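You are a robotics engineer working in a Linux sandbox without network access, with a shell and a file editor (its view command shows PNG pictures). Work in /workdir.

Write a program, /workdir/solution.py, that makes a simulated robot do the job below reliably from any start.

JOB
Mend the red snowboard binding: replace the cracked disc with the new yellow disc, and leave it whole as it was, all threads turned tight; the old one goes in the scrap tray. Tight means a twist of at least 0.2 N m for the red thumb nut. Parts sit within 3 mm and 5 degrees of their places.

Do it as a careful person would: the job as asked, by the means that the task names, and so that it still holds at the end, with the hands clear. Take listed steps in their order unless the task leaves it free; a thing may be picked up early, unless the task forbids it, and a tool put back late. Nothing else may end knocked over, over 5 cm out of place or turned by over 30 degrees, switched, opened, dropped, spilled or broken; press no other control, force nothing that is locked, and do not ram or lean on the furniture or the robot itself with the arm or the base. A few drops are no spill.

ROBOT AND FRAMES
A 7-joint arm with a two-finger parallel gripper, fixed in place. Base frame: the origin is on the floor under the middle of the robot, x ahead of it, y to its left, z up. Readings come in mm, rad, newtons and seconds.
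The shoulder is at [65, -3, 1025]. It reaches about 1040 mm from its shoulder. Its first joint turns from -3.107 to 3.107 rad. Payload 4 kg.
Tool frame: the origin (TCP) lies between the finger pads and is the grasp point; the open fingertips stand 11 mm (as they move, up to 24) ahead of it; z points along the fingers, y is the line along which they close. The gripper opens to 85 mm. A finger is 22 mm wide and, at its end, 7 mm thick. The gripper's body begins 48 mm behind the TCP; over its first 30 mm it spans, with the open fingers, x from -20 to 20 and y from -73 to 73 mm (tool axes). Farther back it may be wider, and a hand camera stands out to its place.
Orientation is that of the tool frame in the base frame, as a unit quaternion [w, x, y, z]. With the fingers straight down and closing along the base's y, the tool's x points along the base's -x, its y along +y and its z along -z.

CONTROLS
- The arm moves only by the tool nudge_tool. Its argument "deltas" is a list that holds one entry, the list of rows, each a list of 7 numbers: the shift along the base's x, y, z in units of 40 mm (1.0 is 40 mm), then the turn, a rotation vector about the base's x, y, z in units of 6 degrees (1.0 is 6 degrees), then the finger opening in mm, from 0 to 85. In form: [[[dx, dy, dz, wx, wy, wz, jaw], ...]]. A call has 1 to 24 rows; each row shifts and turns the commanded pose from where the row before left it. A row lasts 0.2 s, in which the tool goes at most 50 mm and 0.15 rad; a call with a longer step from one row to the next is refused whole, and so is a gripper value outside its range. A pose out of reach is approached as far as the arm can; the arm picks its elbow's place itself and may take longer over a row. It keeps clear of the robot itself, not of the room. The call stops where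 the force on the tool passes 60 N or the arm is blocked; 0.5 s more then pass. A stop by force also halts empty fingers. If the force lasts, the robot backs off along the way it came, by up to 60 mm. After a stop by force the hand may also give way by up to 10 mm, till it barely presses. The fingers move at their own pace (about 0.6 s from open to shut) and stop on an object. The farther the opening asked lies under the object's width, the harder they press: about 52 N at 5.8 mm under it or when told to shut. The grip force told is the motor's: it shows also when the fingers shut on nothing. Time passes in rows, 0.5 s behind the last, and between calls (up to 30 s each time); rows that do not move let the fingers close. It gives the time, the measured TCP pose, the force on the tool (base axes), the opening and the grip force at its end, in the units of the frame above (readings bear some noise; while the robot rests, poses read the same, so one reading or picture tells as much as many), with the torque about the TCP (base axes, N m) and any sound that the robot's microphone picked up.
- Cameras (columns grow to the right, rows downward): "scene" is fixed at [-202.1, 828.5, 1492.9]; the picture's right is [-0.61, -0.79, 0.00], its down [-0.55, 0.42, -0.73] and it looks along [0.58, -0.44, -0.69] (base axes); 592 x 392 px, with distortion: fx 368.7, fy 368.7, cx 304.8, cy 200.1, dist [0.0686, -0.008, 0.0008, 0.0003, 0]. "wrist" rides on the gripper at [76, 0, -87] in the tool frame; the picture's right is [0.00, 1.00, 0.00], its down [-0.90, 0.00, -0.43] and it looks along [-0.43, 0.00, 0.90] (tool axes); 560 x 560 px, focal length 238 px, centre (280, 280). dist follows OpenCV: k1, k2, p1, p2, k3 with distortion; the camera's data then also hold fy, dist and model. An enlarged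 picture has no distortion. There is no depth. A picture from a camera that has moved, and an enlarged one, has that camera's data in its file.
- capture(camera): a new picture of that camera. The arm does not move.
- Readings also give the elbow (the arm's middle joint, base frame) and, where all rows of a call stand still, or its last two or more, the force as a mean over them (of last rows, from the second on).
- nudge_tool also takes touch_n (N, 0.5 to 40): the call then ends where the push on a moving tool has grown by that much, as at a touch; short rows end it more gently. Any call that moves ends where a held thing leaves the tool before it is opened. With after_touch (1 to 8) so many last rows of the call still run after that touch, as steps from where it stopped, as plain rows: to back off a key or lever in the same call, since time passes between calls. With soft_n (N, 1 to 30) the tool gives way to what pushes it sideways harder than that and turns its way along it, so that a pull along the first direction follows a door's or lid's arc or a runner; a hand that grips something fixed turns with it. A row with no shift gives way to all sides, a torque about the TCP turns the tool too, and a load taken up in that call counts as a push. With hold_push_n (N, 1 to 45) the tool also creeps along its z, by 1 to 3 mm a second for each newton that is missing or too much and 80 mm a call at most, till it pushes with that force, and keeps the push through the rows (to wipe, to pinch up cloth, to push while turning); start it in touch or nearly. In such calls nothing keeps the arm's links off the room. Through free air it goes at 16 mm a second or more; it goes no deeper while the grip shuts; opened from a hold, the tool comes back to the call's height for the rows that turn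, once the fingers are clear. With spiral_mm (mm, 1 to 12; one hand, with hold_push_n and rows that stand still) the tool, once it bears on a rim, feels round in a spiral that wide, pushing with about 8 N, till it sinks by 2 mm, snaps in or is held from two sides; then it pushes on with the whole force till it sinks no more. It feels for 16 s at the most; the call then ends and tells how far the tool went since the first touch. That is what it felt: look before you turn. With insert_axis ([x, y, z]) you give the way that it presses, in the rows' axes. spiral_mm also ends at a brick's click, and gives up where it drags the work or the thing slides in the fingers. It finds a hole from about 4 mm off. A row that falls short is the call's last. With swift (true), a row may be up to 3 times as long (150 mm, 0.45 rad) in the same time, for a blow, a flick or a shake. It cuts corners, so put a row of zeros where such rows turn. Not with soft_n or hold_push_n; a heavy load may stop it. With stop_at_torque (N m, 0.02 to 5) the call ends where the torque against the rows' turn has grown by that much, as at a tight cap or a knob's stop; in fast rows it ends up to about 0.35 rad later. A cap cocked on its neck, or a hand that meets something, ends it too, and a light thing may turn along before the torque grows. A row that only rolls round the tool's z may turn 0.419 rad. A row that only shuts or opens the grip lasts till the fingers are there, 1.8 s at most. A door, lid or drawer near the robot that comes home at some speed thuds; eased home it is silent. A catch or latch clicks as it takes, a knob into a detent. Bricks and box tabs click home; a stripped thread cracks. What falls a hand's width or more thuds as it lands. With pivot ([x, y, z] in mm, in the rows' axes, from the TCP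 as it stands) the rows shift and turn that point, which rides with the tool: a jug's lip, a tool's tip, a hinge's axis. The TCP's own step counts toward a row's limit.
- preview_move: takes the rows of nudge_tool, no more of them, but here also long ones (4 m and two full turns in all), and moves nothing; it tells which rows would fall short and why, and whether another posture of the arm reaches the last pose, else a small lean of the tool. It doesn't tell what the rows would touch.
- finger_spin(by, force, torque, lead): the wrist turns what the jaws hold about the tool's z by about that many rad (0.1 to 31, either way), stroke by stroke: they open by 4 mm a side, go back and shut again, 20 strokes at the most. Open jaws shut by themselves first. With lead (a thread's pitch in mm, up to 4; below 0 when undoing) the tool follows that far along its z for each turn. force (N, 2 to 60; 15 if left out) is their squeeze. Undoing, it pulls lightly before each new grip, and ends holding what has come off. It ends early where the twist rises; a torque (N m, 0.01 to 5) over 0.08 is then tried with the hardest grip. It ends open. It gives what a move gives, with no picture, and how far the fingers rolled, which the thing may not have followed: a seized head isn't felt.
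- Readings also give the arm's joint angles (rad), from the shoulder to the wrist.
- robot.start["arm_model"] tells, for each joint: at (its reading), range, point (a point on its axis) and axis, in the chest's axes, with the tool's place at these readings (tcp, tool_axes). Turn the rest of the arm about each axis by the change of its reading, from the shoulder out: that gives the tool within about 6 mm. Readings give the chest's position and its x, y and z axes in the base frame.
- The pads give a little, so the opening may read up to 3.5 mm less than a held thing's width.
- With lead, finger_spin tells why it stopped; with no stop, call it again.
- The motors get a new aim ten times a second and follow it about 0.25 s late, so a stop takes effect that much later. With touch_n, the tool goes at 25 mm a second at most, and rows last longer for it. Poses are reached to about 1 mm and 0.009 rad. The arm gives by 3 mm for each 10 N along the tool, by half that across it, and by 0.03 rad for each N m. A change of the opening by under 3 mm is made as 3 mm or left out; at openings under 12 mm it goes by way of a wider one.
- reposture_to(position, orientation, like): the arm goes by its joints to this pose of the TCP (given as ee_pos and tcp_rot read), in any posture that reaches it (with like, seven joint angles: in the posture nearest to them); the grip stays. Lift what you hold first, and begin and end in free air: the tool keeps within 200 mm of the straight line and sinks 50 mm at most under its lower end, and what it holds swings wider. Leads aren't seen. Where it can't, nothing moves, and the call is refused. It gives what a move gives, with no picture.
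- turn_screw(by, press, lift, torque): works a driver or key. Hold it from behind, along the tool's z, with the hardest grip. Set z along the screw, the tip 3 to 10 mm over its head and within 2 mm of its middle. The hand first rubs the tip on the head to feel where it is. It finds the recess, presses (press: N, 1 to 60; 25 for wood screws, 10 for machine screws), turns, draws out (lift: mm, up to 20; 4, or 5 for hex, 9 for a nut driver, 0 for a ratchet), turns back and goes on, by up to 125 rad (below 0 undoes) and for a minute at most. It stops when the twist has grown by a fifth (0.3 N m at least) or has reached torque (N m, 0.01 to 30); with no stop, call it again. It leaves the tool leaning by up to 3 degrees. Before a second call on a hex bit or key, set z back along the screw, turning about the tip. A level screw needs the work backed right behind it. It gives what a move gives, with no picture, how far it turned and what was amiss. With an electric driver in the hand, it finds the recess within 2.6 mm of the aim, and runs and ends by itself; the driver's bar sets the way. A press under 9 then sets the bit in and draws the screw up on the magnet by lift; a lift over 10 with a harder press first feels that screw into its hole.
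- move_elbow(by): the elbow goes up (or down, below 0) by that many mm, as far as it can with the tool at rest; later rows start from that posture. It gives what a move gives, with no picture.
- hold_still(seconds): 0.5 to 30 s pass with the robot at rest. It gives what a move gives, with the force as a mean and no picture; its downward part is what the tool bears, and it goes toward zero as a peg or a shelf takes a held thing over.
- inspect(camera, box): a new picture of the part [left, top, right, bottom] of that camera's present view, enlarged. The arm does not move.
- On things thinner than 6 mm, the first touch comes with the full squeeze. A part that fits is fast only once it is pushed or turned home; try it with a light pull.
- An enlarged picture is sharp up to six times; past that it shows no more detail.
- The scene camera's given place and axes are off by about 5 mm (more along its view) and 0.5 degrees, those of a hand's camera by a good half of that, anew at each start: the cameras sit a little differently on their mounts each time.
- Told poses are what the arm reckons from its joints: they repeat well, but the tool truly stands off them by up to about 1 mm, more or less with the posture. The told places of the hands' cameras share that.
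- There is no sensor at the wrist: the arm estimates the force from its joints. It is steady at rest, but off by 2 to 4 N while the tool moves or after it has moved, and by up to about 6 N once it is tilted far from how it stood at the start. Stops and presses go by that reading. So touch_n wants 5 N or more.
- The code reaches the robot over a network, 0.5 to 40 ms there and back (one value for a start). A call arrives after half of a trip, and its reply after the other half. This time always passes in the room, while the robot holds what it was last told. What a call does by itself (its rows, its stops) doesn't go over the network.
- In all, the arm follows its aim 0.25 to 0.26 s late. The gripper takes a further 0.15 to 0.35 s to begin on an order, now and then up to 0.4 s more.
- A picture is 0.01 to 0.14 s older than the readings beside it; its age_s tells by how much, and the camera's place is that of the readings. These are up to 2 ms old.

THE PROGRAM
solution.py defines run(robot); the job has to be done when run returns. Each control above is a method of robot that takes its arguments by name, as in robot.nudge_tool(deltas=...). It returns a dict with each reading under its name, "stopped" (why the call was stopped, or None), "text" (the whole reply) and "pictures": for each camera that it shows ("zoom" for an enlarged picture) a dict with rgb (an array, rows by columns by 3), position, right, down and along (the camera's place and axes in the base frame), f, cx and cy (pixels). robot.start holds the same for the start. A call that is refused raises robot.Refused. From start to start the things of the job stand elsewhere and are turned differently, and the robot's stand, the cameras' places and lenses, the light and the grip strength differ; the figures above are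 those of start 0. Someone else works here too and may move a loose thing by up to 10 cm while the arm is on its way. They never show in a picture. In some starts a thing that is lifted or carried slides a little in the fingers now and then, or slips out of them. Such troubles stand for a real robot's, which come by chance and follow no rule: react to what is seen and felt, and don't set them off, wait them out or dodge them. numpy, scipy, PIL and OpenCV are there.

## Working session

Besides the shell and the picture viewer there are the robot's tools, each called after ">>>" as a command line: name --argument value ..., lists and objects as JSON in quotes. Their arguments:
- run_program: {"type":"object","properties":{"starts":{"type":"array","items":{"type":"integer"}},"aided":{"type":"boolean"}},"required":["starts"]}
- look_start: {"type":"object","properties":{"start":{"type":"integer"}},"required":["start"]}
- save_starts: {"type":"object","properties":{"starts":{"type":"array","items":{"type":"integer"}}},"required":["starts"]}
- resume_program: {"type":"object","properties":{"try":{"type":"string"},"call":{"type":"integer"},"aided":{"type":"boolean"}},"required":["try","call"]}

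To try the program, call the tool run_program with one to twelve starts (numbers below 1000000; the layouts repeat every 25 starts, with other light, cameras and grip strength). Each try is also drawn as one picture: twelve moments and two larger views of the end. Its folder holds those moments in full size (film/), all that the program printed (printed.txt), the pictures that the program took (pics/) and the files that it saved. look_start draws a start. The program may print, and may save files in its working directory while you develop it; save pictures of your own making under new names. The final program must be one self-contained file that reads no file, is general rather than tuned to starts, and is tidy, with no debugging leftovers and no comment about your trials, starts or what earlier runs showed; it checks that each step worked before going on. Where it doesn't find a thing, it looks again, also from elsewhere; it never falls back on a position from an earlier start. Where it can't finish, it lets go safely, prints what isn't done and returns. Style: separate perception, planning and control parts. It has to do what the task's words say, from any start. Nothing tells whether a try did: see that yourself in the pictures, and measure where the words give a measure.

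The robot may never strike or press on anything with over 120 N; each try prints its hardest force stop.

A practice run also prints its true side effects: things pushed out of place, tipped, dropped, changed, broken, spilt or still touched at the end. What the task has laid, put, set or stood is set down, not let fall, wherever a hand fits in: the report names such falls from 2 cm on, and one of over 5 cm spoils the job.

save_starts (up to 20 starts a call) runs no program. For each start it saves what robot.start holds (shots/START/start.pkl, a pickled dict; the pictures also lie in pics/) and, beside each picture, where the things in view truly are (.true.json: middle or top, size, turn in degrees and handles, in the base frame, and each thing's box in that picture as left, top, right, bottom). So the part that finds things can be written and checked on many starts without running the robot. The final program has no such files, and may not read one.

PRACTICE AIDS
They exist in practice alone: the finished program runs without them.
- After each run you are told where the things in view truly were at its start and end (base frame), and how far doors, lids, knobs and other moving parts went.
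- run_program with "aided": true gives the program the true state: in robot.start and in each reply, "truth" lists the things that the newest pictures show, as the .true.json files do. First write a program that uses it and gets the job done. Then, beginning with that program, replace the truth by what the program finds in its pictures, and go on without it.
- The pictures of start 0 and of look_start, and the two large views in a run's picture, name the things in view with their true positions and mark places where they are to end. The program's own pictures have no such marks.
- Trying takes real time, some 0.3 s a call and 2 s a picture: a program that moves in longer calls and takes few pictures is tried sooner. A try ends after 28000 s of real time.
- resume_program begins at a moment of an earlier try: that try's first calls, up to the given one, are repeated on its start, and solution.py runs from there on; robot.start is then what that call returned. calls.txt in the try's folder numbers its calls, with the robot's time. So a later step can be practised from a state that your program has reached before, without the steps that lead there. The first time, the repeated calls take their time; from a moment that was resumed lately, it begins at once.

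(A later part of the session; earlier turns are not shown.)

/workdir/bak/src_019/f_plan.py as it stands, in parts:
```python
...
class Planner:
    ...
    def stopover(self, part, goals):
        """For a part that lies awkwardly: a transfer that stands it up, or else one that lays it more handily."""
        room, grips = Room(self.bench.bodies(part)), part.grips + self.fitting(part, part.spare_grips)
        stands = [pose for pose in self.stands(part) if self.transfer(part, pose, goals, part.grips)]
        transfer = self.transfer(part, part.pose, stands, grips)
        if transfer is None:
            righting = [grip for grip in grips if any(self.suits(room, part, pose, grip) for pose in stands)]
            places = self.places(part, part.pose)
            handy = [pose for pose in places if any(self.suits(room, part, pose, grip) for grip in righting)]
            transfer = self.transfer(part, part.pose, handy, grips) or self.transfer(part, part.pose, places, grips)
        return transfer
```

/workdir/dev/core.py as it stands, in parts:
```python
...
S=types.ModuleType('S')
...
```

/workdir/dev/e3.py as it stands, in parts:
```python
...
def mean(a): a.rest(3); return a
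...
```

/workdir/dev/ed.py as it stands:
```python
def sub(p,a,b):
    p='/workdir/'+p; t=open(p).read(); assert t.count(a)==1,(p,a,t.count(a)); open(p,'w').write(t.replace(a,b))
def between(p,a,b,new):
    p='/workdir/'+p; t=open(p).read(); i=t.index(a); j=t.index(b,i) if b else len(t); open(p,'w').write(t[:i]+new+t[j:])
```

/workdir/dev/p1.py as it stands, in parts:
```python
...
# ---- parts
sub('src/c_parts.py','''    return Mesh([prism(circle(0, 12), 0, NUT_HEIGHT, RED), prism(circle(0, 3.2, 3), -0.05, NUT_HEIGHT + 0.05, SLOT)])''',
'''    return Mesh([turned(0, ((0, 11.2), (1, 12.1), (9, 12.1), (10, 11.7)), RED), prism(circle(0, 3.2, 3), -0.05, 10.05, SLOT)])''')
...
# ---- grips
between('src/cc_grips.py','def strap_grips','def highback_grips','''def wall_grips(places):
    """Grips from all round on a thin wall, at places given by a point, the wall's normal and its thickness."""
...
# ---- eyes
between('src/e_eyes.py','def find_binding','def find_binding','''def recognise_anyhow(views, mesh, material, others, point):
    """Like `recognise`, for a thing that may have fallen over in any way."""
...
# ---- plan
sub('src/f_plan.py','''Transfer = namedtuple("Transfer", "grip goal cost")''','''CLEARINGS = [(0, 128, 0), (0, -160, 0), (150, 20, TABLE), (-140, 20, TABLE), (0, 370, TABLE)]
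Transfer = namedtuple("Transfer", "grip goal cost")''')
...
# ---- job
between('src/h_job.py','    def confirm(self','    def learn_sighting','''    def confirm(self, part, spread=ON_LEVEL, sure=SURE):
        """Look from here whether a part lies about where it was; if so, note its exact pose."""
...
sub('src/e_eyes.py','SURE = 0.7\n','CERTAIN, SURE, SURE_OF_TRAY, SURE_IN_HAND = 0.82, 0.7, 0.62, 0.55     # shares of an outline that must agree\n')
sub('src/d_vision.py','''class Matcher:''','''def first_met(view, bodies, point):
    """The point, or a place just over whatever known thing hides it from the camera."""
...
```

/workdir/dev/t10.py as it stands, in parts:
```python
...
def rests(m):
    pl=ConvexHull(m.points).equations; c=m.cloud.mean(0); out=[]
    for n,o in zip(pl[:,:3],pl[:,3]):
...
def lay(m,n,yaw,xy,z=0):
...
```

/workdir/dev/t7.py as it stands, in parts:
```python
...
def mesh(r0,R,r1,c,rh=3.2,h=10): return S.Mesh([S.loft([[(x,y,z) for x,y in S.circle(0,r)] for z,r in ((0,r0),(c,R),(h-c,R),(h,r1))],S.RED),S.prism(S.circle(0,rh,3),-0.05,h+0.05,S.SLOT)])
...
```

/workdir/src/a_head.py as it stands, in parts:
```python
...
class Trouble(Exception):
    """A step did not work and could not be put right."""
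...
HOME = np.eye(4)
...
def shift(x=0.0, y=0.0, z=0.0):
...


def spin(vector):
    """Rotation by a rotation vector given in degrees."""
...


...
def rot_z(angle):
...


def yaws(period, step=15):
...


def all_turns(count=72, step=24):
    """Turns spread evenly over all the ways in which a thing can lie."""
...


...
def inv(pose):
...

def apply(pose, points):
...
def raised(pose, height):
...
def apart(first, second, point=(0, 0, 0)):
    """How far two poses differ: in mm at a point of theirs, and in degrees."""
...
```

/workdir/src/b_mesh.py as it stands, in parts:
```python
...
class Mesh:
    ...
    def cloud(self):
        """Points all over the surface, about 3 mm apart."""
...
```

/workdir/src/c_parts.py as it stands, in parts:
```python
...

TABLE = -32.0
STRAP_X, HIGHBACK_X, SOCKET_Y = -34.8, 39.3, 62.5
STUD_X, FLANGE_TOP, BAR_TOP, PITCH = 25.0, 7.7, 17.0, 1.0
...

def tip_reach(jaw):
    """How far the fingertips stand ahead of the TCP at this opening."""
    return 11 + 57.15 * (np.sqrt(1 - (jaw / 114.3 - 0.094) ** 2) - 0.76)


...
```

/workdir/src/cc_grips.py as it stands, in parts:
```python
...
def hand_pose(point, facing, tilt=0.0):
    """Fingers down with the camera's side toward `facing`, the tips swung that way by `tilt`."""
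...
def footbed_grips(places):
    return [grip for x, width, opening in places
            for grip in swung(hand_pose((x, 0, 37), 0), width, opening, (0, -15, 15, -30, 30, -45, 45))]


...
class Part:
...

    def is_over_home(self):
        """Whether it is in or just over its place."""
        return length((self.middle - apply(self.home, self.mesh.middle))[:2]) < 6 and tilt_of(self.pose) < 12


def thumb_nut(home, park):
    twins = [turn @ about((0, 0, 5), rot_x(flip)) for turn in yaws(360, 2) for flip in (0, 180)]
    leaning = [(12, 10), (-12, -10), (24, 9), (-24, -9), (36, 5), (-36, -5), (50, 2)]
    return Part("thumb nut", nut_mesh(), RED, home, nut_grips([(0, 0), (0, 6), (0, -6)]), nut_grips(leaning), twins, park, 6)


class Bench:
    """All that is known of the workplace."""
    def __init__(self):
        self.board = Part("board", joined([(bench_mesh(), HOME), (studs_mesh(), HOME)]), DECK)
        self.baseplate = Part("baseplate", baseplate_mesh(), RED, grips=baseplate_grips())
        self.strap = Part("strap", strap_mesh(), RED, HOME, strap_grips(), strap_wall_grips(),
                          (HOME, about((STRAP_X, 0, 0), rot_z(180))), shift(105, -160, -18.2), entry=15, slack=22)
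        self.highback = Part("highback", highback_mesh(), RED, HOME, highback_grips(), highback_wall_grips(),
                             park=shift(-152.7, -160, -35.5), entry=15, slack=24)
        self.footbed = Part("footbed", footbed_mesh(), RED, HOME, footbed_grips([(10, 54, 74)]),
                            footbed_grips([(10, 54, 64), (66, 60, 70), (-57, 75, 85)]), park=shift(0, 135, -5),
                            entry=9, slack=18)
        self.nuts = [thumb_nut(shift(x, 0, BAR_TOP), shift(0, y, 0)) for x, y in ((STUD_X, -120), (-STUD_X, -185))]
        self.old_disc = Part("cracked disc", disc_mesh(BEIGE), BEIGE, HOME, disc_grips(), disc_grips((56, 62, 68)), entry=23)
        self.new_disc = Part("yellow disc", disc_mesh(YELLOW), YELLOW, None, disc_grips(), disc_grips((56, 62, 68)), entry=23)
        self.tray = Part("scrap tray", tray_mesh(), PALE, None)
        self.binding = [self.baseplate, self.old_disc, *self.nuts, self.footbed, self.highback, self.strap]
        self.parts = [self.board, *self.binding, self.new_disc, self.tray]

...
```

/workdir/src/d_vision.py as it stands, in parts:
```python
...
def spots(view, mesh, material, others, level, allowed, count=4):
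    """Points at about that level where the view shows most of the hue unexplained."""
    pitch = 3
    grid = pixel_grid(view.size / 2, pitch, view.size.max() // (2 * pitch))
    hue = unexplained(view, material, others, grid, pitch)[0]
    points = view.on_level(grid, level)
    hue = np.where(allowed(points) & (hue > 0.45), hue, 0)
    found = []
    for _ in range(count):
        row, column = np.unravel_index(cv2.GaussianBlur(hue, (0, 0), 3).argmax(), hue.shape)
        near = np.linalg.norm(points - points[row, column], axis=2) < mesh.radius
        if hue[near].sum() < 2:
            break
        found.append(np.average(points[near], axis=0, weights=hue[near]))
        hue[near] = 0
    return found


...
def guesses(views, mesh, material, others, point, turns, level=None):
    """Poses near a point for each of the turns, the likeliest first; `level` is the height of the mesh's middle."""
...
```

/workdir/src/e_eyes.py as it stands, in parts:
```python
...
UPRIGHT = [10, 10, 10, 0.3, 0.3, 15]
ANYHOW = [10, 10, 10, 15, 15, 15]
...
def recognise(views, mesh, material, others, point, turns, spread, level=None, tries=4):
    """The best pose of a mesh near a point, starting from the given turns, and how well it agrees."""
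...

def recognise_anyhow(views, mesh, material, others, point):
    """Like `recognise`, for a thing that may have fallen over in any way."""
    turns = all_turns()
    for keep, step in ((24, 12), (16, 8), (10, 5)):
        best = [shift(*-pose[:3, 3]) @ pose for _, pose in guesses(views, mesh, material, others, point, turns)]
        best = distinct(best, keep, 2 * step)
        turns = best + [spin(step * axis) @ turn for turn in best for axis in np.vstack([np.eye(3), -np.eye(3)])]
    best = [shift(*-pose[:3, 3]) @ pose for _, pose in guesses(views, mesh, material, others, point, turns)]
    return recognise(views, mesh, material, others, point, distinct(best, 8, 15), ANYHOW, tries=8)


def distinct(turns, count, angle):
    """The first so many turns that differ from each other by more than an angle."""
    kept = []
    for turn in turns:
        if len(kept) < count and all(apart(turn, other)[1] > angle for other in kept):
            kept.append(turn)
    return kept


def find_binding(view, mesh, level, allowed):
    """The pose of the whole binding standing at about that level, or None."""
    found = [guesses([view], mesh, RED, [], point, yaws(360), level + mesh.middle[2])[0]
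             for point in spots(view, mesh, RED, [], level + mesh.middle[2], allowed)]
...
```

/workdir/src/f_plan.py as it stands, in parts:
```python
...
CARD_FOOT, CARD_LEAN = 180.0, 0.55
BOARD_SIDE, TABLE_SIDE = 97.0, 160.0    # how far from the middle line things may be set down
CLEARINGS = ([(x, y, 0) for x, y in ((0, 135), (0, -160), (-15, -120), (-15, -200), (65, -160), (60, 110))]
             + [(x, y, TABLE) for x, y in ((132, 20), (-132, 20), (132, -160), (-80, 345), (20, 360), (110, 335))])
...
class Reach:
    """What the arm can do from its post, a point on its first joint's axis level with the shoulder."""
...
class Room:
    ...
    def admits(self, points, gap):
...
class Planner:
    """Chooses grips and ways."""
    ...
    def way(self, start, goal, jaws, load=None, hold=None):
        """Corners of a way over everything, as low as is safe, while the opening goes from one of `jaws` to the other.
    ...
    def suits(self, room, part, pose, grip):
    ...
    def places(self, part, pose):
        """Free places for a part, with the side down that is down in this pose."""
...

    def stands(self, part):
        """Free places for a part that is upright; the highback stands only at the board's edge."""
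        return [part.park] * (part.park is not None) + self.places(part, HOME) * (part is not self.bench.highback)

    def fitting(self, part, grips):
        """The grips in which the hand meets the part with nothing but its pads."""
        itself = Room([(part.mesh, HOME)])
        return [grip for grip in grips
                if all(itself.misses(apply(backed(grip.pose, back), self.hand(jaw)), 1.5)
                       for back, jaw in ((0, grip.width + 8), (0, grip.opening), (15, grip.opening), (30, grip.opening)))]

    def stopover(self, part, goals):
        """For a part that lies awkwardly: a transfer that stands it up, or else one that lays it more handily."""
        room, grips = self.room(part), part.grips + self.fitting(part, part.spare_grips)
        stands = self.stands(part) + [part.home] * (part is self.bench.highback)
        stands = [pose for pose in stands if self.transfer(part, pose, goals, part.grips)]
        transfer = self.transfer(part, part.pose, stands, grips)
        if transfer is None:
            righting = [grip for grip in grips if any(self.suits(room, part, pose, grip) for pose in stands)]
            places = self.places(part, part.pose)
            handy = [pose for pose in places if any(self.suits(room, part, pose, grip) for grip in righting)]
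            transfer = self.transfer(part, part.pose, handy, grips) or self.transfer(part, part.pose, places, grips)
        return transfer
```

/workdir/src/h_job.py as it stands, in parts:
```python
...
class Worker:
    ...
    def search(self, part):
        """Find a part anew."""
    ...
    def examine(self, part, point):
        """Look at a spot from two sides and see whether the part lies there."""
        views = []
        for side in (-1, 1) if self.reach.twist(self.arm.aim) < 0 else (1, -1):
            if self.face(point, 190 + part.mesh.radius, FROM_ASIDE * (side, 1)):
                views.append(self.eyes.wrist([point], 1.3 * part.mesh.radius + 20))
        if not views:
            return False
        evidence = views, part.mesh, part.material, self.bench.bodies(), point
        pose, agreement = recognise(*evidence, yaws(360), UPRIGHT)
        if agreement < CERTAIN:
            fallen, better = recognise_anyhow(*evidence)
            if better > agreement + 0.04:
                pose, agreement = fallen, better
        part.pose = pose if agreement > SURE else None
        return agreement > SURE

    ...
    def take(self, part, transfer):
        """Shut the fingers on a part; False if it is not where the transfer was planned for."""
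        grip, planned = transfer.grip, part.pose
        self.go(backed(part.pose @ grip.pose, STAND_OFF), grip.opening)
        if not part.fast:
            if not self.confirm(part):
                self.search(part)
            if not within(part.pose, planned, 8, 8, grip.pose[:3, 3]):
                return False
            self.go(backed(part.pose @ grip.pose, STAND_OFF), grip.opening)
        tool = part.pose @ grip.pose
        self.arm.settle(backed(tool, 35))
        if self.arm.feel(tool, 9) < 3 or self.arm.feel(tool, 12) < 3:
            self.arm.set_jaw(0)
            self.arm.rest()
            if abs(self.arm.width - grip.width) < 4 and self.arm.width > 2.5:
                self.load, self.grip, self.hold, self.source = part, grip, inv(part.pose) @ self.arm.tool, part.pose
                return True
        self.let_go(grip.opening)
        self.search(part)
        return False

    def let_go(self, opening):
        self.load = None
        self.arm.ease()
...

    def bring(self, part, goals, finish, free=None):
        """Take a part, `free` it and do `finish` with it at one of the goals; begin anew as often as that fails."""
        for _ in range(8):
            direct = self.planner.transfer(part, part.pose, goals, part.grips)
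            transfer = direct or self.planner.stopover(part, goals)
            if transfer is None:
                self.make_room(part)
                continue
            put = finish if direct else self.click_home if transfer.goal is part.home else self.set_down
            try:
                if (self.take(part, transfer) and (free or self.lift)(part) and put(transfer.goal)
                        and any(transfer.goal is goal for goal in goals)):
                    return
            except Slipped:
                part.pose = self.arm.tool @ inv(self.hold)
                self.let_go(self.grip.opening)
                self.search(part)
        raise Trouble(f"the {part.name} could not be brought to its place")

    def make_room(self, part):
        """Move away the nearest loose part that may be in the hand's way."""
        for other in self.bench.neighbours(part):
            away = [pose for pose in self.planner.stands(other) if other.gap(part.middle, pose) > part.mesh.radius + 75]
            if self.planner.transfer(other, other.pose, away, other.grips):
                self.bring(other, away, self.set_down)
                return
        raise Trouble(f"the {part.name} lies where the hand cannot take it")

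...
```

View /workdir/runs/021_start7/025_rec.jpg

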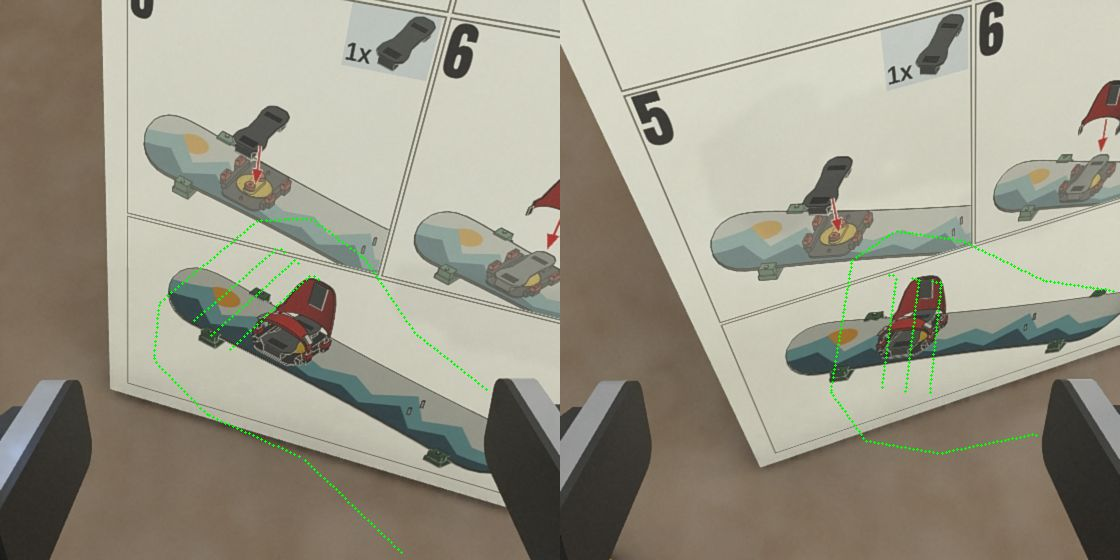

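View /workdir/runs/021_start7/027_rec.jpg

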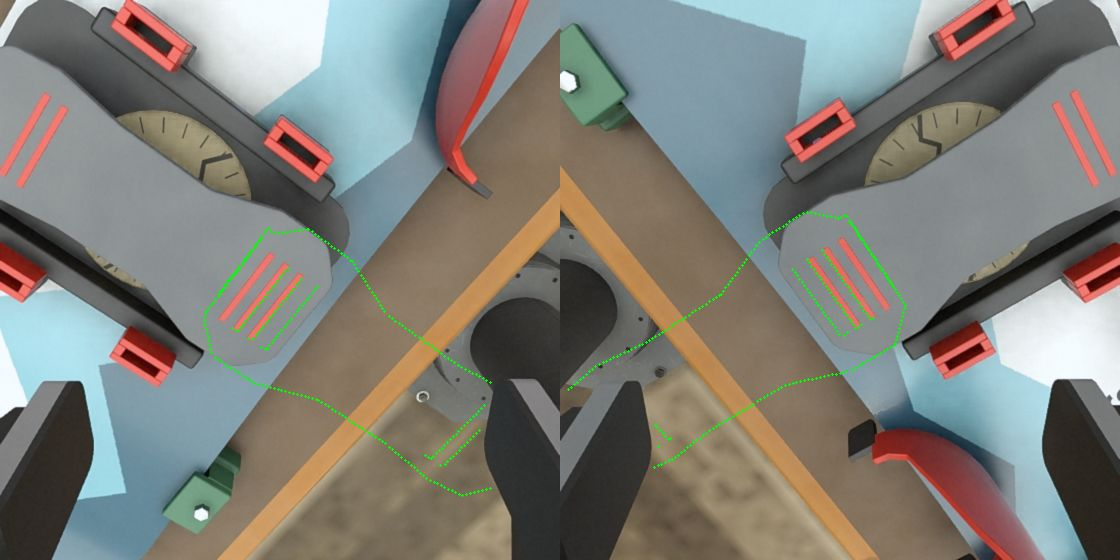

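```bash
cd /workdir; ls runs/021_start{0,1,6,7,2}/ | tr '\n' ' '; df -h /workdir | tail -1; du -sh runs
```

```text
runs/021_start0/: 001_spots.jpg 001_spots.pkl 002_rec.jpg 002_rec.pkl 003_cal.jpg 004_cal.jpg 005_spots.jpg 005_spots.pkl 006_rec.jpg 006_rec.pkl 007_spots.jpg 007_spots.pkl 008_rec.jpg 008_rec.pkl 009_hand.jpg 009_hand.pkl 010_hand.jpg 010_hand.pkl 011_spots.jpg 011_spots.pkl 012_rec.jpg 012_rec.pkl 013_rec.jpg 013_rec.pkl 014_conf.jpg 014_conf.pkl 015_hand.jpg 015_hand.pkl 016_hand.jpg 016_hand.pkl 017_conf.jpg 017_conf.pkl 018_hand.jpg 018_hand.pkl 019_hand.jpg 019_hand.pkl 020_hand.jpg 020_hand.pkl 021_conf.jpg 021_conf.pkl 022_hand.jpg 022_hand.pkl 023_hand.jpg 023_hand.pkl 024_spots.jpg 024_spots.pkl 025_rec.jpg 026_rec.jpg calls.txt film.png log.txt printed.txt solution.py  runs/021_start1/: 001_spots.jpg 001_spots.pkl 002_rec.jpg 002_rec.pkl 003_cal.jpg 004_cal.jpg 005_spots.jpg 005_spots.pkl 006_rec.jpg 006_rec.pkl 007_rec.jpg 007_rec.pkl 008_rec.jpg 008_rec.pkl 009_rec.jpg 009_rec.pkl 010_spots.jpg 010_spots.pkl 011_rec.jpg 011_rec.pkl 012_hand.jpg 012_hand.pkl 013_hand.jpg 013_hand.pkl 014_spots.jpg 014_spots.pkl 015_rec.jpg 015_rec.pkl 016_conf.jpg 016_conf.pkl 017_hand.jpg 017_hand.pkl 018_hand.jpg 018_hand.pkl 019_conf.jpg 019_conf.pkl 020_hand.jpg 020_hand.pkl 021_hand.jpg 021_hand.pkl 022_hand.jpg 022_hand.pkl 023_conf.jpg 023_conf.pkl 024_hand.jpg 024_hand.pkl 025_hand.jpg 025_hand.pkl 026_spots.jpg 026_spots.pkl 027_rec.jpg 028_rec.jpg 029_rec.jpg 030_rec.jpg 031_rec.jpg 032_rec.jpg 033_conf.jpg 033_conf.pkl 034_hand.jpg 034_hand.pkl 035_hand.jpg 035_hand.pkl 036_conf.jpg 036_conf.pkl calls.txt film.png log.txt printed.txt solution.py  runs/021_start2/: 001_spots.jpg 001_spots.pkl 002_rec.jpg 002_rec.pkl 003_cal.jpg 004_cal.jpg 005_spots.jpg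 005_spots.pkl 006_rec.jpg 006_rec.pkl 007_spots.jpg 007_spots.pkl 008_rec.jpg 008_rec.pkl 009_hand.jpg 009_hand.pkl 010_hand.jpg 010_hand.pkl 011_spots.jpg 011_spots.pkl 012_rec.jpg 012_rec.pkl 013_rec.jpg 013_rec.pkl 014_conf.jpg 014_conf.pkl 015_spots.jpg 015_spots.pkl 016_rec.jpg 016_rec.pkl 017_rec.jpg 017_rec.pkl 018_spots.jpg 018_spots.pkl 019_rec.jpg 019_rec.pkl 020_rec.jpg 020_rec.pkl 021_conf.jpg 021_conf.pkl 022_spots.jpg 022_spots.pkl 023_rec.jpg 023_rec.pkl 024_rec.jpg 024_rec.pkl 025_conf.jpg 025_conf.pkl 026_spots.jpg 026_spots.pkl 027_rec.jpg 027_rec.pkl 028_rec.jpg 028_rec.pkl 029_spots.jpg 029_spots.pkl 030_rec.jpg 030_rec.pkl 031_rec.jpg 031_rec.pkl 032_conf.jpg 032_conf.pkl 033_spots.jpg 033_spots.pkl 034_rec.jpg 034_rec.pkl 035_rec.jpg 035_rec.pkl 036_spots.jpg 036_spots.pkl 037_rec.jpg 037_rec.pkl 038_rec.jpg 038_rec.pkl 039_conf.jpg 039_conf.pkl 040_spots.jpg 040_spots.pkl 041_rec.jpg 041_rec.pkl 042_rec.jpg 042_rec.pkl 043_spots.jpg 043_spots.pkl 044_rec.jpg 044_rec.pkl 045_rec.jpg 045_rec.pkl 046_conf.jpg 046_conf.pkl 047_spots.jpg 047_spots.pkl 048_rec.jpg 048_rec.pkl 049_rec.jpg 049_rec.pkl 050_spots.jpg 050_spots.pkl 051_rec.jpg 051_rec.pkl 052_rec.jpg 052_rec.pkl 053_conf.jpg 053_conf.pkl 054_spots.jpg 054_spots.pkl 055_rec.jpg 055_rec.pkl 056_rec.jpg 056_rec.pkl 057_spots.jpg 057_spots.pkl 058_rec.jpg 058_rec.pkl 059_rec.jpg 059_rec.pkl calls.txt film.png log.txt printed.txt solution.py  runs/021_start6/: 001_spots.jpg 001_spots.pkl 002_rec.jpg 002_rec.pkl 003_cal.jpg 004_cal.jpg 005_spots.jpg 005_spots.pkl 006_rec.jpg 006_rec.pkl 007_spots.jpg 007_spots.pkl 008_rec.jpg 008_rec.pkl 009_rec.jpg 009_rec.pkl 010_rec.jpg 010_rec.pkl 011_hand.jpg 011_hand.pkl 012_hand.jpg 012_hand.pkl 013_spots.jpg 013_spots.pkl 014_rec.jpg 014_rec.pkl 015_rec.jpg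 015_rec.pkl 016_conf.jpg 016_conf.pkl 017_hand.jpg 017_hand.pkl 018_hand.jpg 018_hand.pkl 019_conf.jpg 019_conf.pkl 020_hand.jpg 020_hand.pkl 021_hand.jpg 021_hand.pkl 022_hand.jpg 022_hand.pkl 023_conf.jpg 023_conf.pkl 024_hand.jpg 024_hand.pkl 025_hand.jpg 025_hand.pkl 026_spots.jpg 026_spots.pkl 027_rec.jpg 028_rec.jpg 029_conf.jpg 029_conf.pkl 030_hand.jpg 030_hand.pkl 031_hand.jpg 031_hand.pkl 032_conf.jpg 032_conf.pkl calls.txt film.png log.txt printed.txt solution.py  runs/021_start7/: 001_spots.jpg 001_spots.pkl 002_rec.jpg 002_rec.pkl 003_cal.jpg 004_cal.jpg 005_spots.jpg 005_spots.pkl 006_rec.jpg 006_rec.pkl 007_spots.jpg 007_spots.pkl 008_rec.jpg 008_rec.pkl 009_hand.jpg 009_hand.pkl 010_hand.jpg 010_hand.pkl 011_spots.jpg 011_spots.pkl 012_rec.jpg 012_rec.pkl 013_rec.jpg 013_rec.pkl 014_conf.jpg 014_conf.pkl 015_hand.jpg 015_hand.pkl 016_hand.jpg 016_hand.pkl 017_conf.jpg 017_conf.pkl 018_hand.jpg 018_hand.pkl 019_hand.jpg 019_hand.pkl 020_hand.jpg 020_hand.pkl 021_conf.jpg 021_conf.pkl 022_hand.jpg 022_hand.pkl 023_hand.jpg 023_hand.pkl 024_spots.jpg 024_spots.pkl 025_rec.jpg 025_rec.pkl 026_rec.jpg 026_rec.pkl 027_rec.jpg 028_rec.jpg calls.txt film.png log.txt printed.txt solution.py /dev/vda        252G  4.5G   77G   6% /
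3.1G	runs
```

```bash
cd /workdir; sed -n '/INJECT drop strap/,$p' runs/021_start2/log.txt | cut -c1-200 | head -60; cat dev/t10.py
```

```text
[71]   INJECT drop strap p=[-34.7 -91.4 126.7] l=[-0. -0.] f=90 F=[-1. -1. -1.] w=58.0
[71]  EXC in set_down Slipped() p=[-34.7 -91.4 126.7] l=[-0. -0.] f=90 F=[-1. -1. -1.] w=58.0
[73]  let go p=[-34.6 -91.7 171.5] l=[-0. -0.] f=90 F=[-1. -1. -0.] w=62.0
[73]  search strap
[78]   spots 011 [[8.0, -14.0, -10.0], [276.0, 162.0, -10.0], [265.0, -63.0, -10.0], [-38.0, 43.0, -10.0]]
[86]   recognise 012 [  6. -25.  39.] [ 40.9 -27.3 -50.1][ 0. -0. -8.9] 0.17 2s
[86]   recognise 013 [  6. -25.  39.] [-37. -15.9 -27. ][ 6.3 51.5 -0.7] 0.83 3s
[86]  found [-37. -15.9 -27. ][ 6.3 51.5 -0.7] TRUTH-err [-0.5 -0.1  0. ] dyaw 5.7 tilt 51.9/53
[86]  STOPOVER strap [-37. -15.9 -27. ][ 6.3 51.5 -0.7] -> ('[ -9.1 -95.6 -25.7][ 45.2 35.3 -83.9]', '[-62.5  9.2 90.3][82.7 42.1 42.1]', 3) 6s
[117]   confirm strap 014 False 0.61 moved [1.3 1. ] [-36.3 -17.7 -27.1][ 5.5 51.6 -0.1] TRUTH-err [-0.5 -0.1  0. ] dyaw 5.7 tilt 51.9/53
[117]   search strap
[121]    spots 015 [[4.0, -24.0, -10.0], [271.0, 152.0, -10.0], [264.0, -66.0, -10.0], [-35.0, 43.0, -10.0]]
[129]    recognise 016 [  6. -23.  39.] [ 39.6 -28.3 -51.9][-0.  0.1 -8.5] 0.19 2s
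[129]    recognise 017 [  6. -23.  39.] [-37.2 -15.8 -26.8][ 6.4 51.5 -0.7] 0.81 2s
[129]   found [-37.2 -15.8 -26.8][ 6.4 51.5 -0.7] TRUTH-err [-0.7 -0.1  0.2] dyaw 5.8 tilt 51.9/53
[161]   feel 1.6 p=[ -5.7 -19.2  77.8] l=[-36. -30.] f=72 F=[-1.  1. -3.] w=22.4
[166]   let go p=[-27.1   7.  108.2] l=[-36. -30.] f=72 F=[ 1.  2. -2.] w=22.4
[166]   search strap
[170]    spots 018 [[4.0, -26.0, -10.0], [272.0, 152.0, -10.0], [-20.0, 46.0, -10.0], [264.0, -66.0, -10.0]]
[178]    recognise 019 [  5. -25.  39.] [-28.6 -27.6 -47.7][ -0.  -0.1 -180. ] 0.22 5s
[178]    recognise 020 [  5. -25.  39.] [-36.7 -14.7 -27.1][ 6.7 51.2 -2.1] 0.82 3s
[178]   found [-36.7 -14.7 -27.1][ 6.7 51.2 -2.1] TRUTH-err [-0.6  0.8  0. ] dyaw 5.1 tilt 51.6/52
[178]  take False cost 3 p=[ 12.5  -6.4 195.7] l=[ 5. -3.] f=61 F=[-1. -0. -1.] w=84.8 goal [ -9.1 -95.6 -25.7][ 45.2 35.3 -83.9]
[178]  STOPOVER strap [-36.7 -14.7 -27.1][ 6.7 51.2 -2.1] -> ('[ -0.4 -143.4 -26. ][ 32.9 42.9 -57.8]', '[-61.1 10.9 90.3][84.7 36. 36. ]', 3) 3s
[208]   confirm strap 021 True 0.71 moved [1.3 1.3] [-36.2 -16.7 -27. ][ 5.6 51.6 -1.5] TRUTH-err [ 0.3 -0.   0.1] dyaw 5.1 tilt 51.9/52
[217]   feel 0.3 p=[ -3.2 -15.8  77.3] l=[-45. -26.] f=69 F=[-1.  3. -3.] w=22.4
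[221]   let go p=[-21.3  14.7 105.3] l=[-45. -27.] f=69 F=[-0.  1. -2.] w=22.0
[221]   search strap
[225]    spots 022 [[5.0, -25.0, -10.0], [272.0, 152.0, -10.0], [-21.0, 46.0, -10.0], [265.0, -65.0, -10.0]]
[233]    recognise 023 [  7. -24.  39.] [ 41.5 -28. -51.4][ 0.  0. -12.] 0.18 3s
[233]    recognise 024 [  7. -24.  39.] [-36.4 -14.1 -26.8][ 7.5 51.6 -2.7] 0.82 3s
[233]   found [-36.4 -14.1 -26.8][ 7.5 51.6 -2.7] TRUTH-err [-0.6 -0.   0.2] dyaw 5.8 tilt 52.1/52
[233]  take False cost 3 p=[ 14.7  -5.8 196. ] l=[ 5. -3.] f=61 F=[-1. -1. -0.] w=85.3 goal [ -0.4 -143.4 -26. ][ 32.9 42.9 -57.8]
[233]  STOPOVER strap [-36.4 -14.1 -26.8][ 7.5 51.6 -2.7] -> ('[ -0.1 -142.6 -25.5][ 33.8 42.9 -58.3]', '[-61.1 10.9 90.3][84.7 36. 36. ]', 3) 3s
[264]   confirm strap 025 False 0.69 moved [1.2 1.2] [-35.7 -16.1 -26.6][ 6.3 51.8 -2.4] TRUTH-err [-0.6 -0.   0.2] dyaw 5.8 tilt 52.1/52
[264]   search strap
[269]    spots 026 [[5.0, -24.0, -10.0], [271.0, 152.0, -10.0], [-26.0, 44.0, -10.0], [264.0, -65.0, -10.0]]
[277]    recognise 027 [  6. -24.  39.] [-26.6 -13.9 -51.3][ 0.  -0.2 168.2] 0.19 2s
[277]    recognise 028 [  6. -24.  39.] [-36.4 -14. -26.9][ 7.4 51.6 -2.6] 0.83 3s
[277]   found [-36.4 -14. -26.9][ 7.4 51.6 -2.6] TRUTH-err [-0.6  0.1  0. ] dyaw 5.8 tilt 52.1/52
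[311]   feel 0.8 p=[ -2.5 -15.4  77.8] l=[-45. -25.] f=67 F=[-0.  1. -1.] w=22.4
[316]   let go p=[-19.6  15.9 105.5] l=[-45. -25.] f=67 F=[-1.  1. -2.] w=22.0
[316]   search strap
[320]    spots 029 [[5.0, -23.0, -10.0], [272.0, 153.0, -10.0], [265.0, -66.0, -10.0], [-18.0, 50.0, -10.0]]
[328]    recognise 030 [  7. -22.  39.] [-28.4 -17.2 -51.4][ -0.1 -0.2 172.8] 0.18 2s
[328]    recognise 031 [  7. -22.  39.] [-79.4 -11.9 27.2][ 76. -12.1 157.6] 0.85 3s
[328]   found [-36.1 -12.8 -27.3][ 8.2 51.4 -4.8] TRUTH-err [-0.8  0.7 -0.3] dyaw 5.2 tilt 52.0/53
[328]  take False cost 3 p=[ 12.5  -4.7 195.1] l=[ 5. -3.] f=61 F=[-1. -1. -1.] w=85.3 goal [ -0.1 -142.6 -25.5][ 33.8 42.9 -58.3]
[328]  STOPOVER strap [-36.1 -12.8 -27.3][ 8.2 51.4 -4.8] -> ('[ -8.4 -98.2 -25.9][ 47.  34.1 -87.9]', '[-63.6  7.4 90.3][80.3 48.3 48.3]', 3) 3s
[359]   confirm strap 032 False 0.57 moved [1.  0.7] [-35.3 -13.5 -27.5][ 7.9 51.4 -4.2] TRUTH-err [-0.8  0.7 -0.3] dyaw 5.2 tilt 52.0/53
[359]   search strap
[363]    spots 033 [[6.0, -23.0, -10.0], [272.0, 152.0, -10.0], [265.0, -67.0, -10.0], [-23.0, 48.0, -10.0]]
[372]    recognise 034 [  7. -23.  39.] [-28.4 -20.8 -52. ][ -0.1  0. 175.7] 0.21 2s
[372]    recognise 035 [  7. -23.  39.] [-79.2 -11.7 27.4][ 76. -12.1 157.6] 0.83 3s
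[372]   found [-35.9 -12.6 -27.1][ 8.2 51.4 -4.8] TRUTH-err [-0.6  0.9 -0.1] dyaw 5.2 tilt 52.0/53
[412]   feel 0.7 p=[ -4.7 -19.4  79.6] l=[-30. -31.] f=71 F=[-1.  1. -3.] w=22.0
[417]   let go p=[-27.2   2.9 112.7] l=[-30. -31.] f=71 F=[-0.  2. -3.] w=22.0
[417]   search strap
[421]    spots 036 [[6.0, -23.0, -10.0], [273.0, 153.0, -10.0], [265.0, -66.0, -10.0], [-22.0, 48.0, -10.0]]
[430]    recognise 037 [  7. -22.  39.] [ 41.2 -27. -51.5][-0. -0.1 -4.1] 0.2 2s
from core import *
import time
from scipy.spatial import ConvexHull
def rests(m):
    pl=ConvexHull(m.points).equations; c=m.cloud.mean(0); out=[]
    for n,o in zip(pl[:,:3],pl[:,3]):
        h=-(n@c+o); f=c+n*h
        if (pl[:,:3]@f+pl[:,3]).max()<.01 and all(n@x[0]<.97 for x in out): out.append((n,h))
    return out
def lay(m,n,yaw,xy,z=0):
    ax=np.cross(n,(0,0,-1)); R=S.spin(S.unit(ax if S.length(ax)>1e-6 else (1,0,0))*np.degrees(np.arccos(np.clip(-n[2],-1,1)))); R=S.rot_z(yaw)@R
    p=S.apply(R,m.points); c=(p.min(0)+p.max(0))/2
    return S.shift(xy[0]-c[0],xy[1]-c[1],z-p[:,2].min())@R
if __name__=='__main__':
    b=S.Bench(); P=S.Planner(b,S.Reach(np.array([-523,28,254.])))
    for p in (b.strap,b.highback,b.footbed,b.nuts[0]):
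        t=time.time(); print(p.name,len(p.spare_grips),len(P.fitting(p,p.spare_grips)),f'{time.time()-t:.1f}s',[(n.round(2).tolist(),round(h)) for n,h in rests(p.mesh)][:9])
```

View /workdir/runs/021_start2/014_conf.jpg

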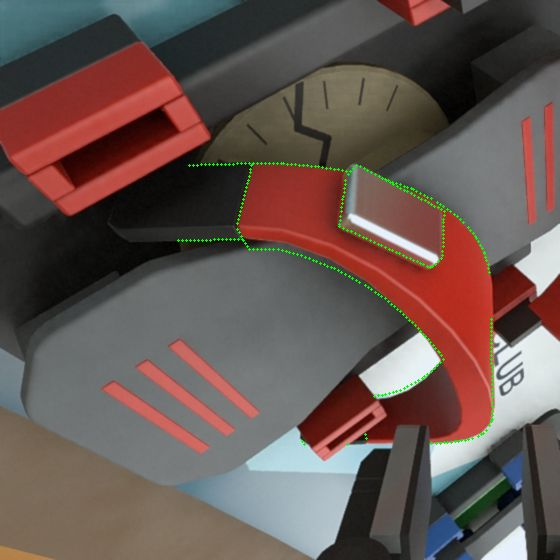

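```bash
cd /workdir; head -3 runs/021_start2/calls.txt | cut -c1-300; awk '{print}' runs/021_start2/calls.txt | grep -nE " (16[0-6]|21[7-9]|220)\.[0-9]" | cut -c1-260 | head -20
```

```text
1 0.2 s capture
2 2.9 s nudge_tool
3 6.2 s nudge_tool
81:81 161.4 s nudge_tool
82:82 162.6 s nudge_tool
83:83 163.5 s nudge_tool
84:84 164.6 s nudge_tool
85:85 165.9 s nudge_tool
106:106 217.8 s nudge_tool
107:107 218.7 s nudge_tool
108:108 219.6 s nudge_tool
109:109 220.9 s nudge_tool
```

```bash
cd /workdir; cp -r src bak/src_pre022; cd dev; python3 - <<'P'
from ed import *
# A: whole part in view, no poses sunk in the bench
sub('src/d_vision.py',"axis=2) < mesh.radius\n","axis=2) < 1.4 * mesh.radius\n")
sub('src/c_parts.py','''def tip_reach(jaw):''','''def ground(points):
    """The height of the board or the table under these points."""
    return np.where((np.abs(points[:, 0]) < BOARD_SIDE) & (points[:, 1] < 240), 0, TABLE)


def tip_reach(jaw):''')
sub('src/c_parts.py','TABLE = -32.0\n','TABLE, BOARD_SIDE = -32.0, 97.0\n')
sub('src/f_plan.py','BOARD_SIDE, TABLE_SIDE = 97.0, 160.0    # how far from the middle line things may be set down\n','TABLE_SIDE = 160.0      # how far from the middle line things may be set down\n')
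between('src/e_eyes.py','def recognise_anyhow','def distinct','''def recognise_anyhow(views, mesh, material, others, point):
    """Like `recognise`, for a thing that may have fallen over in any way."""
    def likeliest(turns, count, angle):
        poses = [pose for _, pose in guesses(views, mesh, material, others, point, turns)]
        poses.sort(key=lambda pose: is_sunk(mesh, pose, 2 * angle))
        return distinct([shift(*-pose[:3, 3]) @ pose for pose in poses], count, angle)

    turns = all_turns()
    for keep, step in ((24, 12), (16, 8), (10, 5)):
        best = likeliest(turns, keep, 2 * step)
        turns = best + [spin(step * axis) @ turn for turn in best for axis in np.vstack([np.eye(3), -np.eye(3)])]
    pose, agreement = recognise(views, mesh, material, others, point, likeliest(turns, 8, 15), ANYHOW, tries=8)
    return pose, 0.0 if is_sunk(mesh, pose, 12) else agreement


def is_sunk(mesh, pose, depth):
    """Whether a mesh in this pose reaches that deep into the board or the table."""
    points = apply(pose, mesh.points)
    return bool(np.any(points[:, 2] < ground(points) - depth) and apply(pose, mesh.middle)[2] > -10 or
                np.any(points[:, 2] < TABLE - depth))


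''')
P
sed -n 1,40p ../src/e_eyes.py
```

```text
ON_LEVEL = [8, 8, 0.3, 0.3, 0.3, 8]
UPRIGHT = [10, 10, 10, 0.3, 0.3, 15]
ANYHOW = [10, 10, 10, 15, 15, 15]
IN_FINGERS = [6, 0.7, 6, 2, 8, 2]
CERTAIN, SURE, SURE_OF_TRAY, SURE_IN_HAND = 0.82, 0.7, 0.62, 0.55     # shares of an outline that must agree


def recognise(views, mesh, material, others, point, turns, spread, level=None, tries=4):
    """The best pose of a mesh near a point, starting from the given turns, and how well it agrees."""
    fits = [fit(views, mesh, pose, others, spread, mesh.radius / 8 + 2)[:2]
            for _, pose in guesses(views, mesh, material, others, point, turns, level)[:tries]]
    return max(fits, key=lambda found: found[1])


def recognise_anyhow(views, mesh, material, others, point):
    """Like `recognise`, for a thing that may have fallen over in any way."""
    def likeliest(turns, count, angle):
        poses = [pose for _, pose in guesses(views, mesh, material, others, point, turns)]
        poses.sort(key=lambda pose: is_sunk(mesh, pose, 2 * angle))
        return distinct([shift(*-pose[:3, 3]) @ pose for pose in poses], count, angle)

    turns = all_turns()
    for keep, step in ((24, 12), (16, 8), (10, 5)):
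        best = likeliest(turns, keep, 2 * step)
        turns = best + [spin(step * axis) @ turn for turn in best for axis in np.vstack([np.eye(3), -np.eye(3)])]
    pose, agreement = recognise(views, mesh, material, others, point, likeliest(turns, 8, 15), ANYHOW, tries=8)
    return pose, 0.0 if is_sunk(mesh, pose, 12) else agreement


def is_sunk(mesh, pose, depth):
    """Whether a mesh in this pose reaches that deep into the board or the table."""
    points = apply(pose, mesh.points)
    return bool(np.any(points[:, 2] < ground(points) - depth) and apply(pose, mesh.middle)[2] > -10 or
                np.any(points[:, 2] < TABLE - depth))


def distinct(turns, count, angle):
    """The first so many turns that differ from each other by more than an angle."""
    kept = []
    for turn in turns:
```

```bash
cd /workdir/dev; python3 - <<'P'
from ed import *
between('src/e_eyes.py','def is_sunk','def distinct','''def is_sunk(mesh, pose):
    """Whether a mesh in this pose would lie in the board or the table rather than on them."""
    points = apply(pose, mesh.cloud[::10])
    return np.mean(points[:, 2] < ground(points) - 12) > 0.15


''')
sub('src/e_eyes.py','poses.sort(key=lambda pose: is_sunk(mesh, pose, 2 * angle))','poses.sort(key=partial(is_sunk, mesh))')
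sub('src/e_eyes.py','is_sunk(mesh, pose, 12)','is_sunk(mesh, pose)')
sub('src/h_job.py','recognise(*evidence, yaws(360), UPRIGHT)','recognise(*evidence, yaws(360, 8), UPRIGHT, tries=6)')

# B: stands for the highback
sub('src/cc_grips.py','''def thumb_nut(home, park):''','''def edge_stands():
    """Where the highback can stand: on its rim, with its tabs hanging over an edge of the board."""
    return [shift(0, y, 0) @ rot_z(turn) @ shift(-54.2 - edge, 0, -35.5)
            for y, edge in ((-160, 98.5), (128, 107)) for turn in (0, 180)]


def thumb_nut(home, park):''')
sub('src/cc_grips.py','park=shift(-152.7, -160, -35.5)','park=edge_stands()[0]')
between('src/f_plan.py','    def stands(self, part):','    def fitting','''    def stands(self, part):
        """Free places for a part that is upright."""
        if part is self.bench.highback:
            room = self.room(part)
            return [pose for pose in edge_stands() if room.admits(apply(raised(pose, 9), part.mesh.cloud), 3.5)]
        return [part.park] * (part.park is not None) + self.places(part, HOME)

''')
sub('src/f_plan.py','''        stands = self.stands(part) + [part.home] * (part is self.bench.highback)
        stands = [pose for pose in stands if self.transfer(part, pose, goals, part.grips)]
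''','''        stands = [pose for pose in self.stands(part) if self.transfer(part, pose, goals, part.grips)]
''')
between('src/h_job.py','    def bring(self','    def make_room','''    def bring(self, part, goals, finish, free=None):
        """Take a part, `free` it and do `finish` with it at one of the goals; begin anew as often as that fails."""
        for _ in range(10):
            direct = self.planner.transfer(part, part.pose, goals, part.grips)
            transfer = direct or self.planner.stopover(part, goals)
            if transfer is None:
                self.make_room(part)
                continue
            try:
                if self.take(part, transfer) and (free or self.lift)(part):
                    if (finish if direct else self.set_down)(transfer.goal) and direct:
                        return
            except Slipped:
                part.pose = self.arm.tool @ inv(self.hold)
                self.let_go(self.grip.opening)
                self.search(part)
        raise Trouble(f"the {part.name} could not be brought to its place")

''')
# C: grips that missed come last; thicker walls are accepted
sub('src/cc_grips.py','''    def is_over_home(self):''','''    def mistrust(self, missed):
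        """Make the grips at the place where one has missed a later choice."""
        for grips in (self.grips, self.spare_grips):
            grips[:] = [grip._replace(cost=grip.cost + 12 * max(1 - apart(grip.pose, missed.pose)[0] / 30, 0))
                        for grip in grips]

    def is_over_home(self):''')
sub('src/h_job.py','''        self.let_go(grip.opening)
        self.search(part)
        return False

    def let_go''','''        self.let_go(grip.opening)
        part.mistrust(grip)
        self.search(part)
        return False

    def let_go''')
sub('src/cc_grips.py','hand_pose((x, 0, 37), 0), width','hand_pose((x, 0, 34), 0), width')
sub('src/cc_grips.py','entry=9, slack=18)','entry=9, slack=20)')
P
grep -n "self.sight_load() or" ../src/h_job.py; (timeout 550 python3 t11.py 1 highback 12 > /tmp/hb1.txt 2>&1 &) ; timeout 550 python3 t11.py 2 highback 12; cat /tmp/hb1.txt
```

```text
325:        if self.arm.tool[2, 3] > start[2, 3] + rise - 5 and (self.sight_load() or self.arm.heard("pop") or not part.fast):
[-523.   28.] [-0.8 -0.   0.6] [ -38. -161.   11.] ['NONE'] 4s
[-622  -72] [ 1.   0.1 -0.2] [ -21. -139.   28.] ['-> [ -25. -124.   28.] tilt 81 leans 14/14 w3.6 c2', '-> [ -84. -160.   42.] tilt 0 leans 53/28 w5 c3', 'direct 3'] 8s
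[-455  -80] [-0.8 -0.   0.6] [ -28. -153.   11.] ['-> [ -15. -168.   11.] tilt 126 leans 2/2 w3.6 c3', '-> [ -15. -168.   11.] tilt 126 leans 14/14 w3.6 c2', '-> [ -15. -168.   11.] tilt 126 leans 14/14 w3.6 c2', '-> [ -15. -168.   11.] tilt 126 leans 14/14 w3.6 c2'] 16s
[-572 -122] [-0.8 -0.   0.6] [ -41. -165.   11.] ['NONE'] 4s
[-523.   28.] [-0.8 -0.   0.6] [ -17. -136.   11.] ['NONE'] 4s
[-622  -72] [ 1.   0.1 -0.2] [  29. -152.   28.] ['-> [ -4. 137.  28.] tilt 81 leans 17/17 w5 c7', '-> [ -84. -160.   42.] tilt 0 leans 47/36 w5 c7', 'direct 3'] 7s
[-455  -80] [-0.8 -0.   0.6] [ -10. -176.   11.] ['NONE'] 4s
[-572 -122] [-0.8 -0.   0.6] [ -47. -138.   11.] ['-> [ -15. -149.   11.] tilt 126 leans 2/2 w3.6 c2', '-> [ -15. -149.   11.] tilt 126 leans 2/2 w3.6 c2', '-> [ -15. -149.   11.] tilt 126 leans 2/2 w3.6 c2', '-> [ -15. -149.   11.] tilt 126 leans 2/2 w3.6 c2'] 14s
[-523.   28.] [-0.8 -0.   0.6] [  24. -183.   11.] ['NONE'] 4s
[-622  -72] [ 1.   0.1 -0.2] [  -3. -165.   28.] ['-> [ -19. -121.   28.] tilt 81 leans 14/14 w3.6 c2', '-> [ -84. -160.   42.] tilt 0 leans 54/36 w5 c4', 'direct 3'] 6s
[-455  -80] [ 1.   0.1 -0.2] [ -23. -153.   28.] ['-> [ -17. -121.   28.] tilt 81 leans 21/21 w3.6 c2', '-> [ -84. -160.   42.] tilt 0 leans 54/36 w5 c6', 'direct 7'] 7s
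[-572 -122] [ 1.   0.1 -0.2] [  26. -160.   28.] ['-> [ -21. -123.   28.] tilt 81 leans 21/21 w3.6 c3', '-> [ -84. -160.   42.] tilt 0 leans 54/36 w5 c4', 'direct 3'] 8s
[-523.   28.] [ 1.   0.1 -0.2] [  39. -157.   28.] ['-> [   3. -154.   28.] tilt 81 leans 26/26 w5 c1', '-> [   3. -154.   28.] tilt 81 leans 26/26 w5 c0', '-> [   3. -154.   28.] tilt 81 leans 26/26 w5 c0', '-> [   3. -154.   28.] tilt 81 leans 26/26 w5 c0'] 17s
[-622  -72] [-0.8 -0.   0.6] [ -11. -134.   11.] ['NONE'] 4s
[-455  -80] [ 1.   0.1 -0.2] [ -34. -142.   28.] ['-> [ -26. -125.   28.] tilt 81 leans 19/19 w3.6 c2', '-> [ -84. -160.   42.] tilt 0 leans 54/36 w5 c4', 'direct 7'] 7s
[-572 -122] [ 1.   0.1 -0.2] [ -32. -134.   28.] ['-> [ -29. -126.   28.] tilt 81 leans 29/29 w3.6 c2', '-> [ -84. -160.   42.] tilt 0 leans 60/28 w5 c3', 'direct 3'] 8s
[-523.   28.] [-0.8 -0.   0.6] [  19. -162.   11.] ['NONE'] 4s
[-622  -72] [ 1.   0.1 -0.2] [ -39. -134.   28.] ['-> [ -17. -121.   28.] tilt 81 leans 21/21 w3.6 c2', '-> [ -84. -160.   42.] tilt 0 leans 45/36 w5 c3', 'direct 3'] 7s
[-455  -80] [ 1.   0.1 -0.2] [ -20. -161.   28.] ['-> [ -6. 138.  28.] tilt 81 leans 37/37 w3.6 c7', '-> [ -84. -160.   42.] tilt 0 leans 69/12 w3.6 c12', 'direct 7'] 7s
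[-572 -122] [-0.8 -0.   0.6] [ -20. -154.   11.] ['NONE'] 4s
[-523.   28.] [-0.8 -0.   0.6] [ -32. -168.   11.] ['-> [ -12. -175.   11.] tilt 126 leans 6/6 w3.6 c3', '-> [ -12. -175.   11.] tilt 126 leans 6/6 w3.6 c1', '-> [ -12. -175.   11.] tilt 126 leans 6/6 w3.6 c1', '-> [ -12. -175.   11.] tilt 126 leans 6/6 w3.6 c1'] 15s
[-622  -72] [ 1.   0.1 -0.2] [ -23. -145.   28.] ['-> [ -27. -125.   28.] tilt 81 leans 14/14 w3.6 c2', '-> [ -84. -160.   42.] tilt 0 leans 53/28 w5 c3', 'direct 3'] 7s
```

```bash
cd /workdir/dev; cat > t16.py <<'P'
from t10 import *
POSTS=[[-523,28],[-622,-72],[-455,-80],[-572,-122],[-522,78],[-622,-23],[-472,-72],[-573,-23],[-472,28],[-455,20]]
for xy in POSTS:
    post=np.array(xy+[254.]); b=S.Bench(); P=S.Planner(b,S.Reach(post))
    b.new_disc.pose=S.shift(100,340,-32.5); b.tray.pose=S.shift(-70,400,-32); p=b.highback
    b.strap.pose=b.strap.park; b.strap.fast=False
    n=[r[0] for r in rests(p.mesh) if r[0][0]>.9][0]; p.pose=lay(p.mesh,n,0,(-20,-150))
    room=P.room(p); grips=p.grips+P.fitting(p,p.spare_grips); out=[]
    for st in P.stands(p):
        ok=bool(P.transfer(p,st,[S.HOME],p.grips))
        righting=[g for g in grips if P.suits(room,p,st,g)]
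        places=P.places(p,p.pose)
        handy=[q for q in places if any(P.suits(room,p,q,g) for g in righting)]
        carry=[q for q in handy if P.transfer(p,q,[st],righting)]
        out.append((S.apply(st,p.mesh.middle)[:2].round().astype(int).tolist(),ok,len(righting),len(places),len(handy),len(carry)))
    print(xy,out,flush=True)
P
timeout 570 python3 t16.py
```

```text
[-523, 28] [([-84, -160], True, 112, 7, 7, 3)]
[-622, -72] [([-84, -160], True, 114, 7, 3, 3)]
[-455, -80] [([-84, -160], True, 101, 7, 2, 2)]
[-572, -122] [([-84, -160], True, 114, 7, 3, 3)]
[-522, 78] [([-84, -160], True, 115, 7, 7, 7)]
[-622, -23] [([-84, -160], True, 117, 7, 7, 7)]
[-472, -72] [([-84, -160], True, 105, 7, 2, 2)]
[-573, -23] [([-84, -160], True, 114, 7, 2, 2)]
[-472, 28] [([-84, -160], True, 104, 7, 3, 3)]
[-455, 20] [([-84, -160], True, 100, 7, 3, 3)]
```

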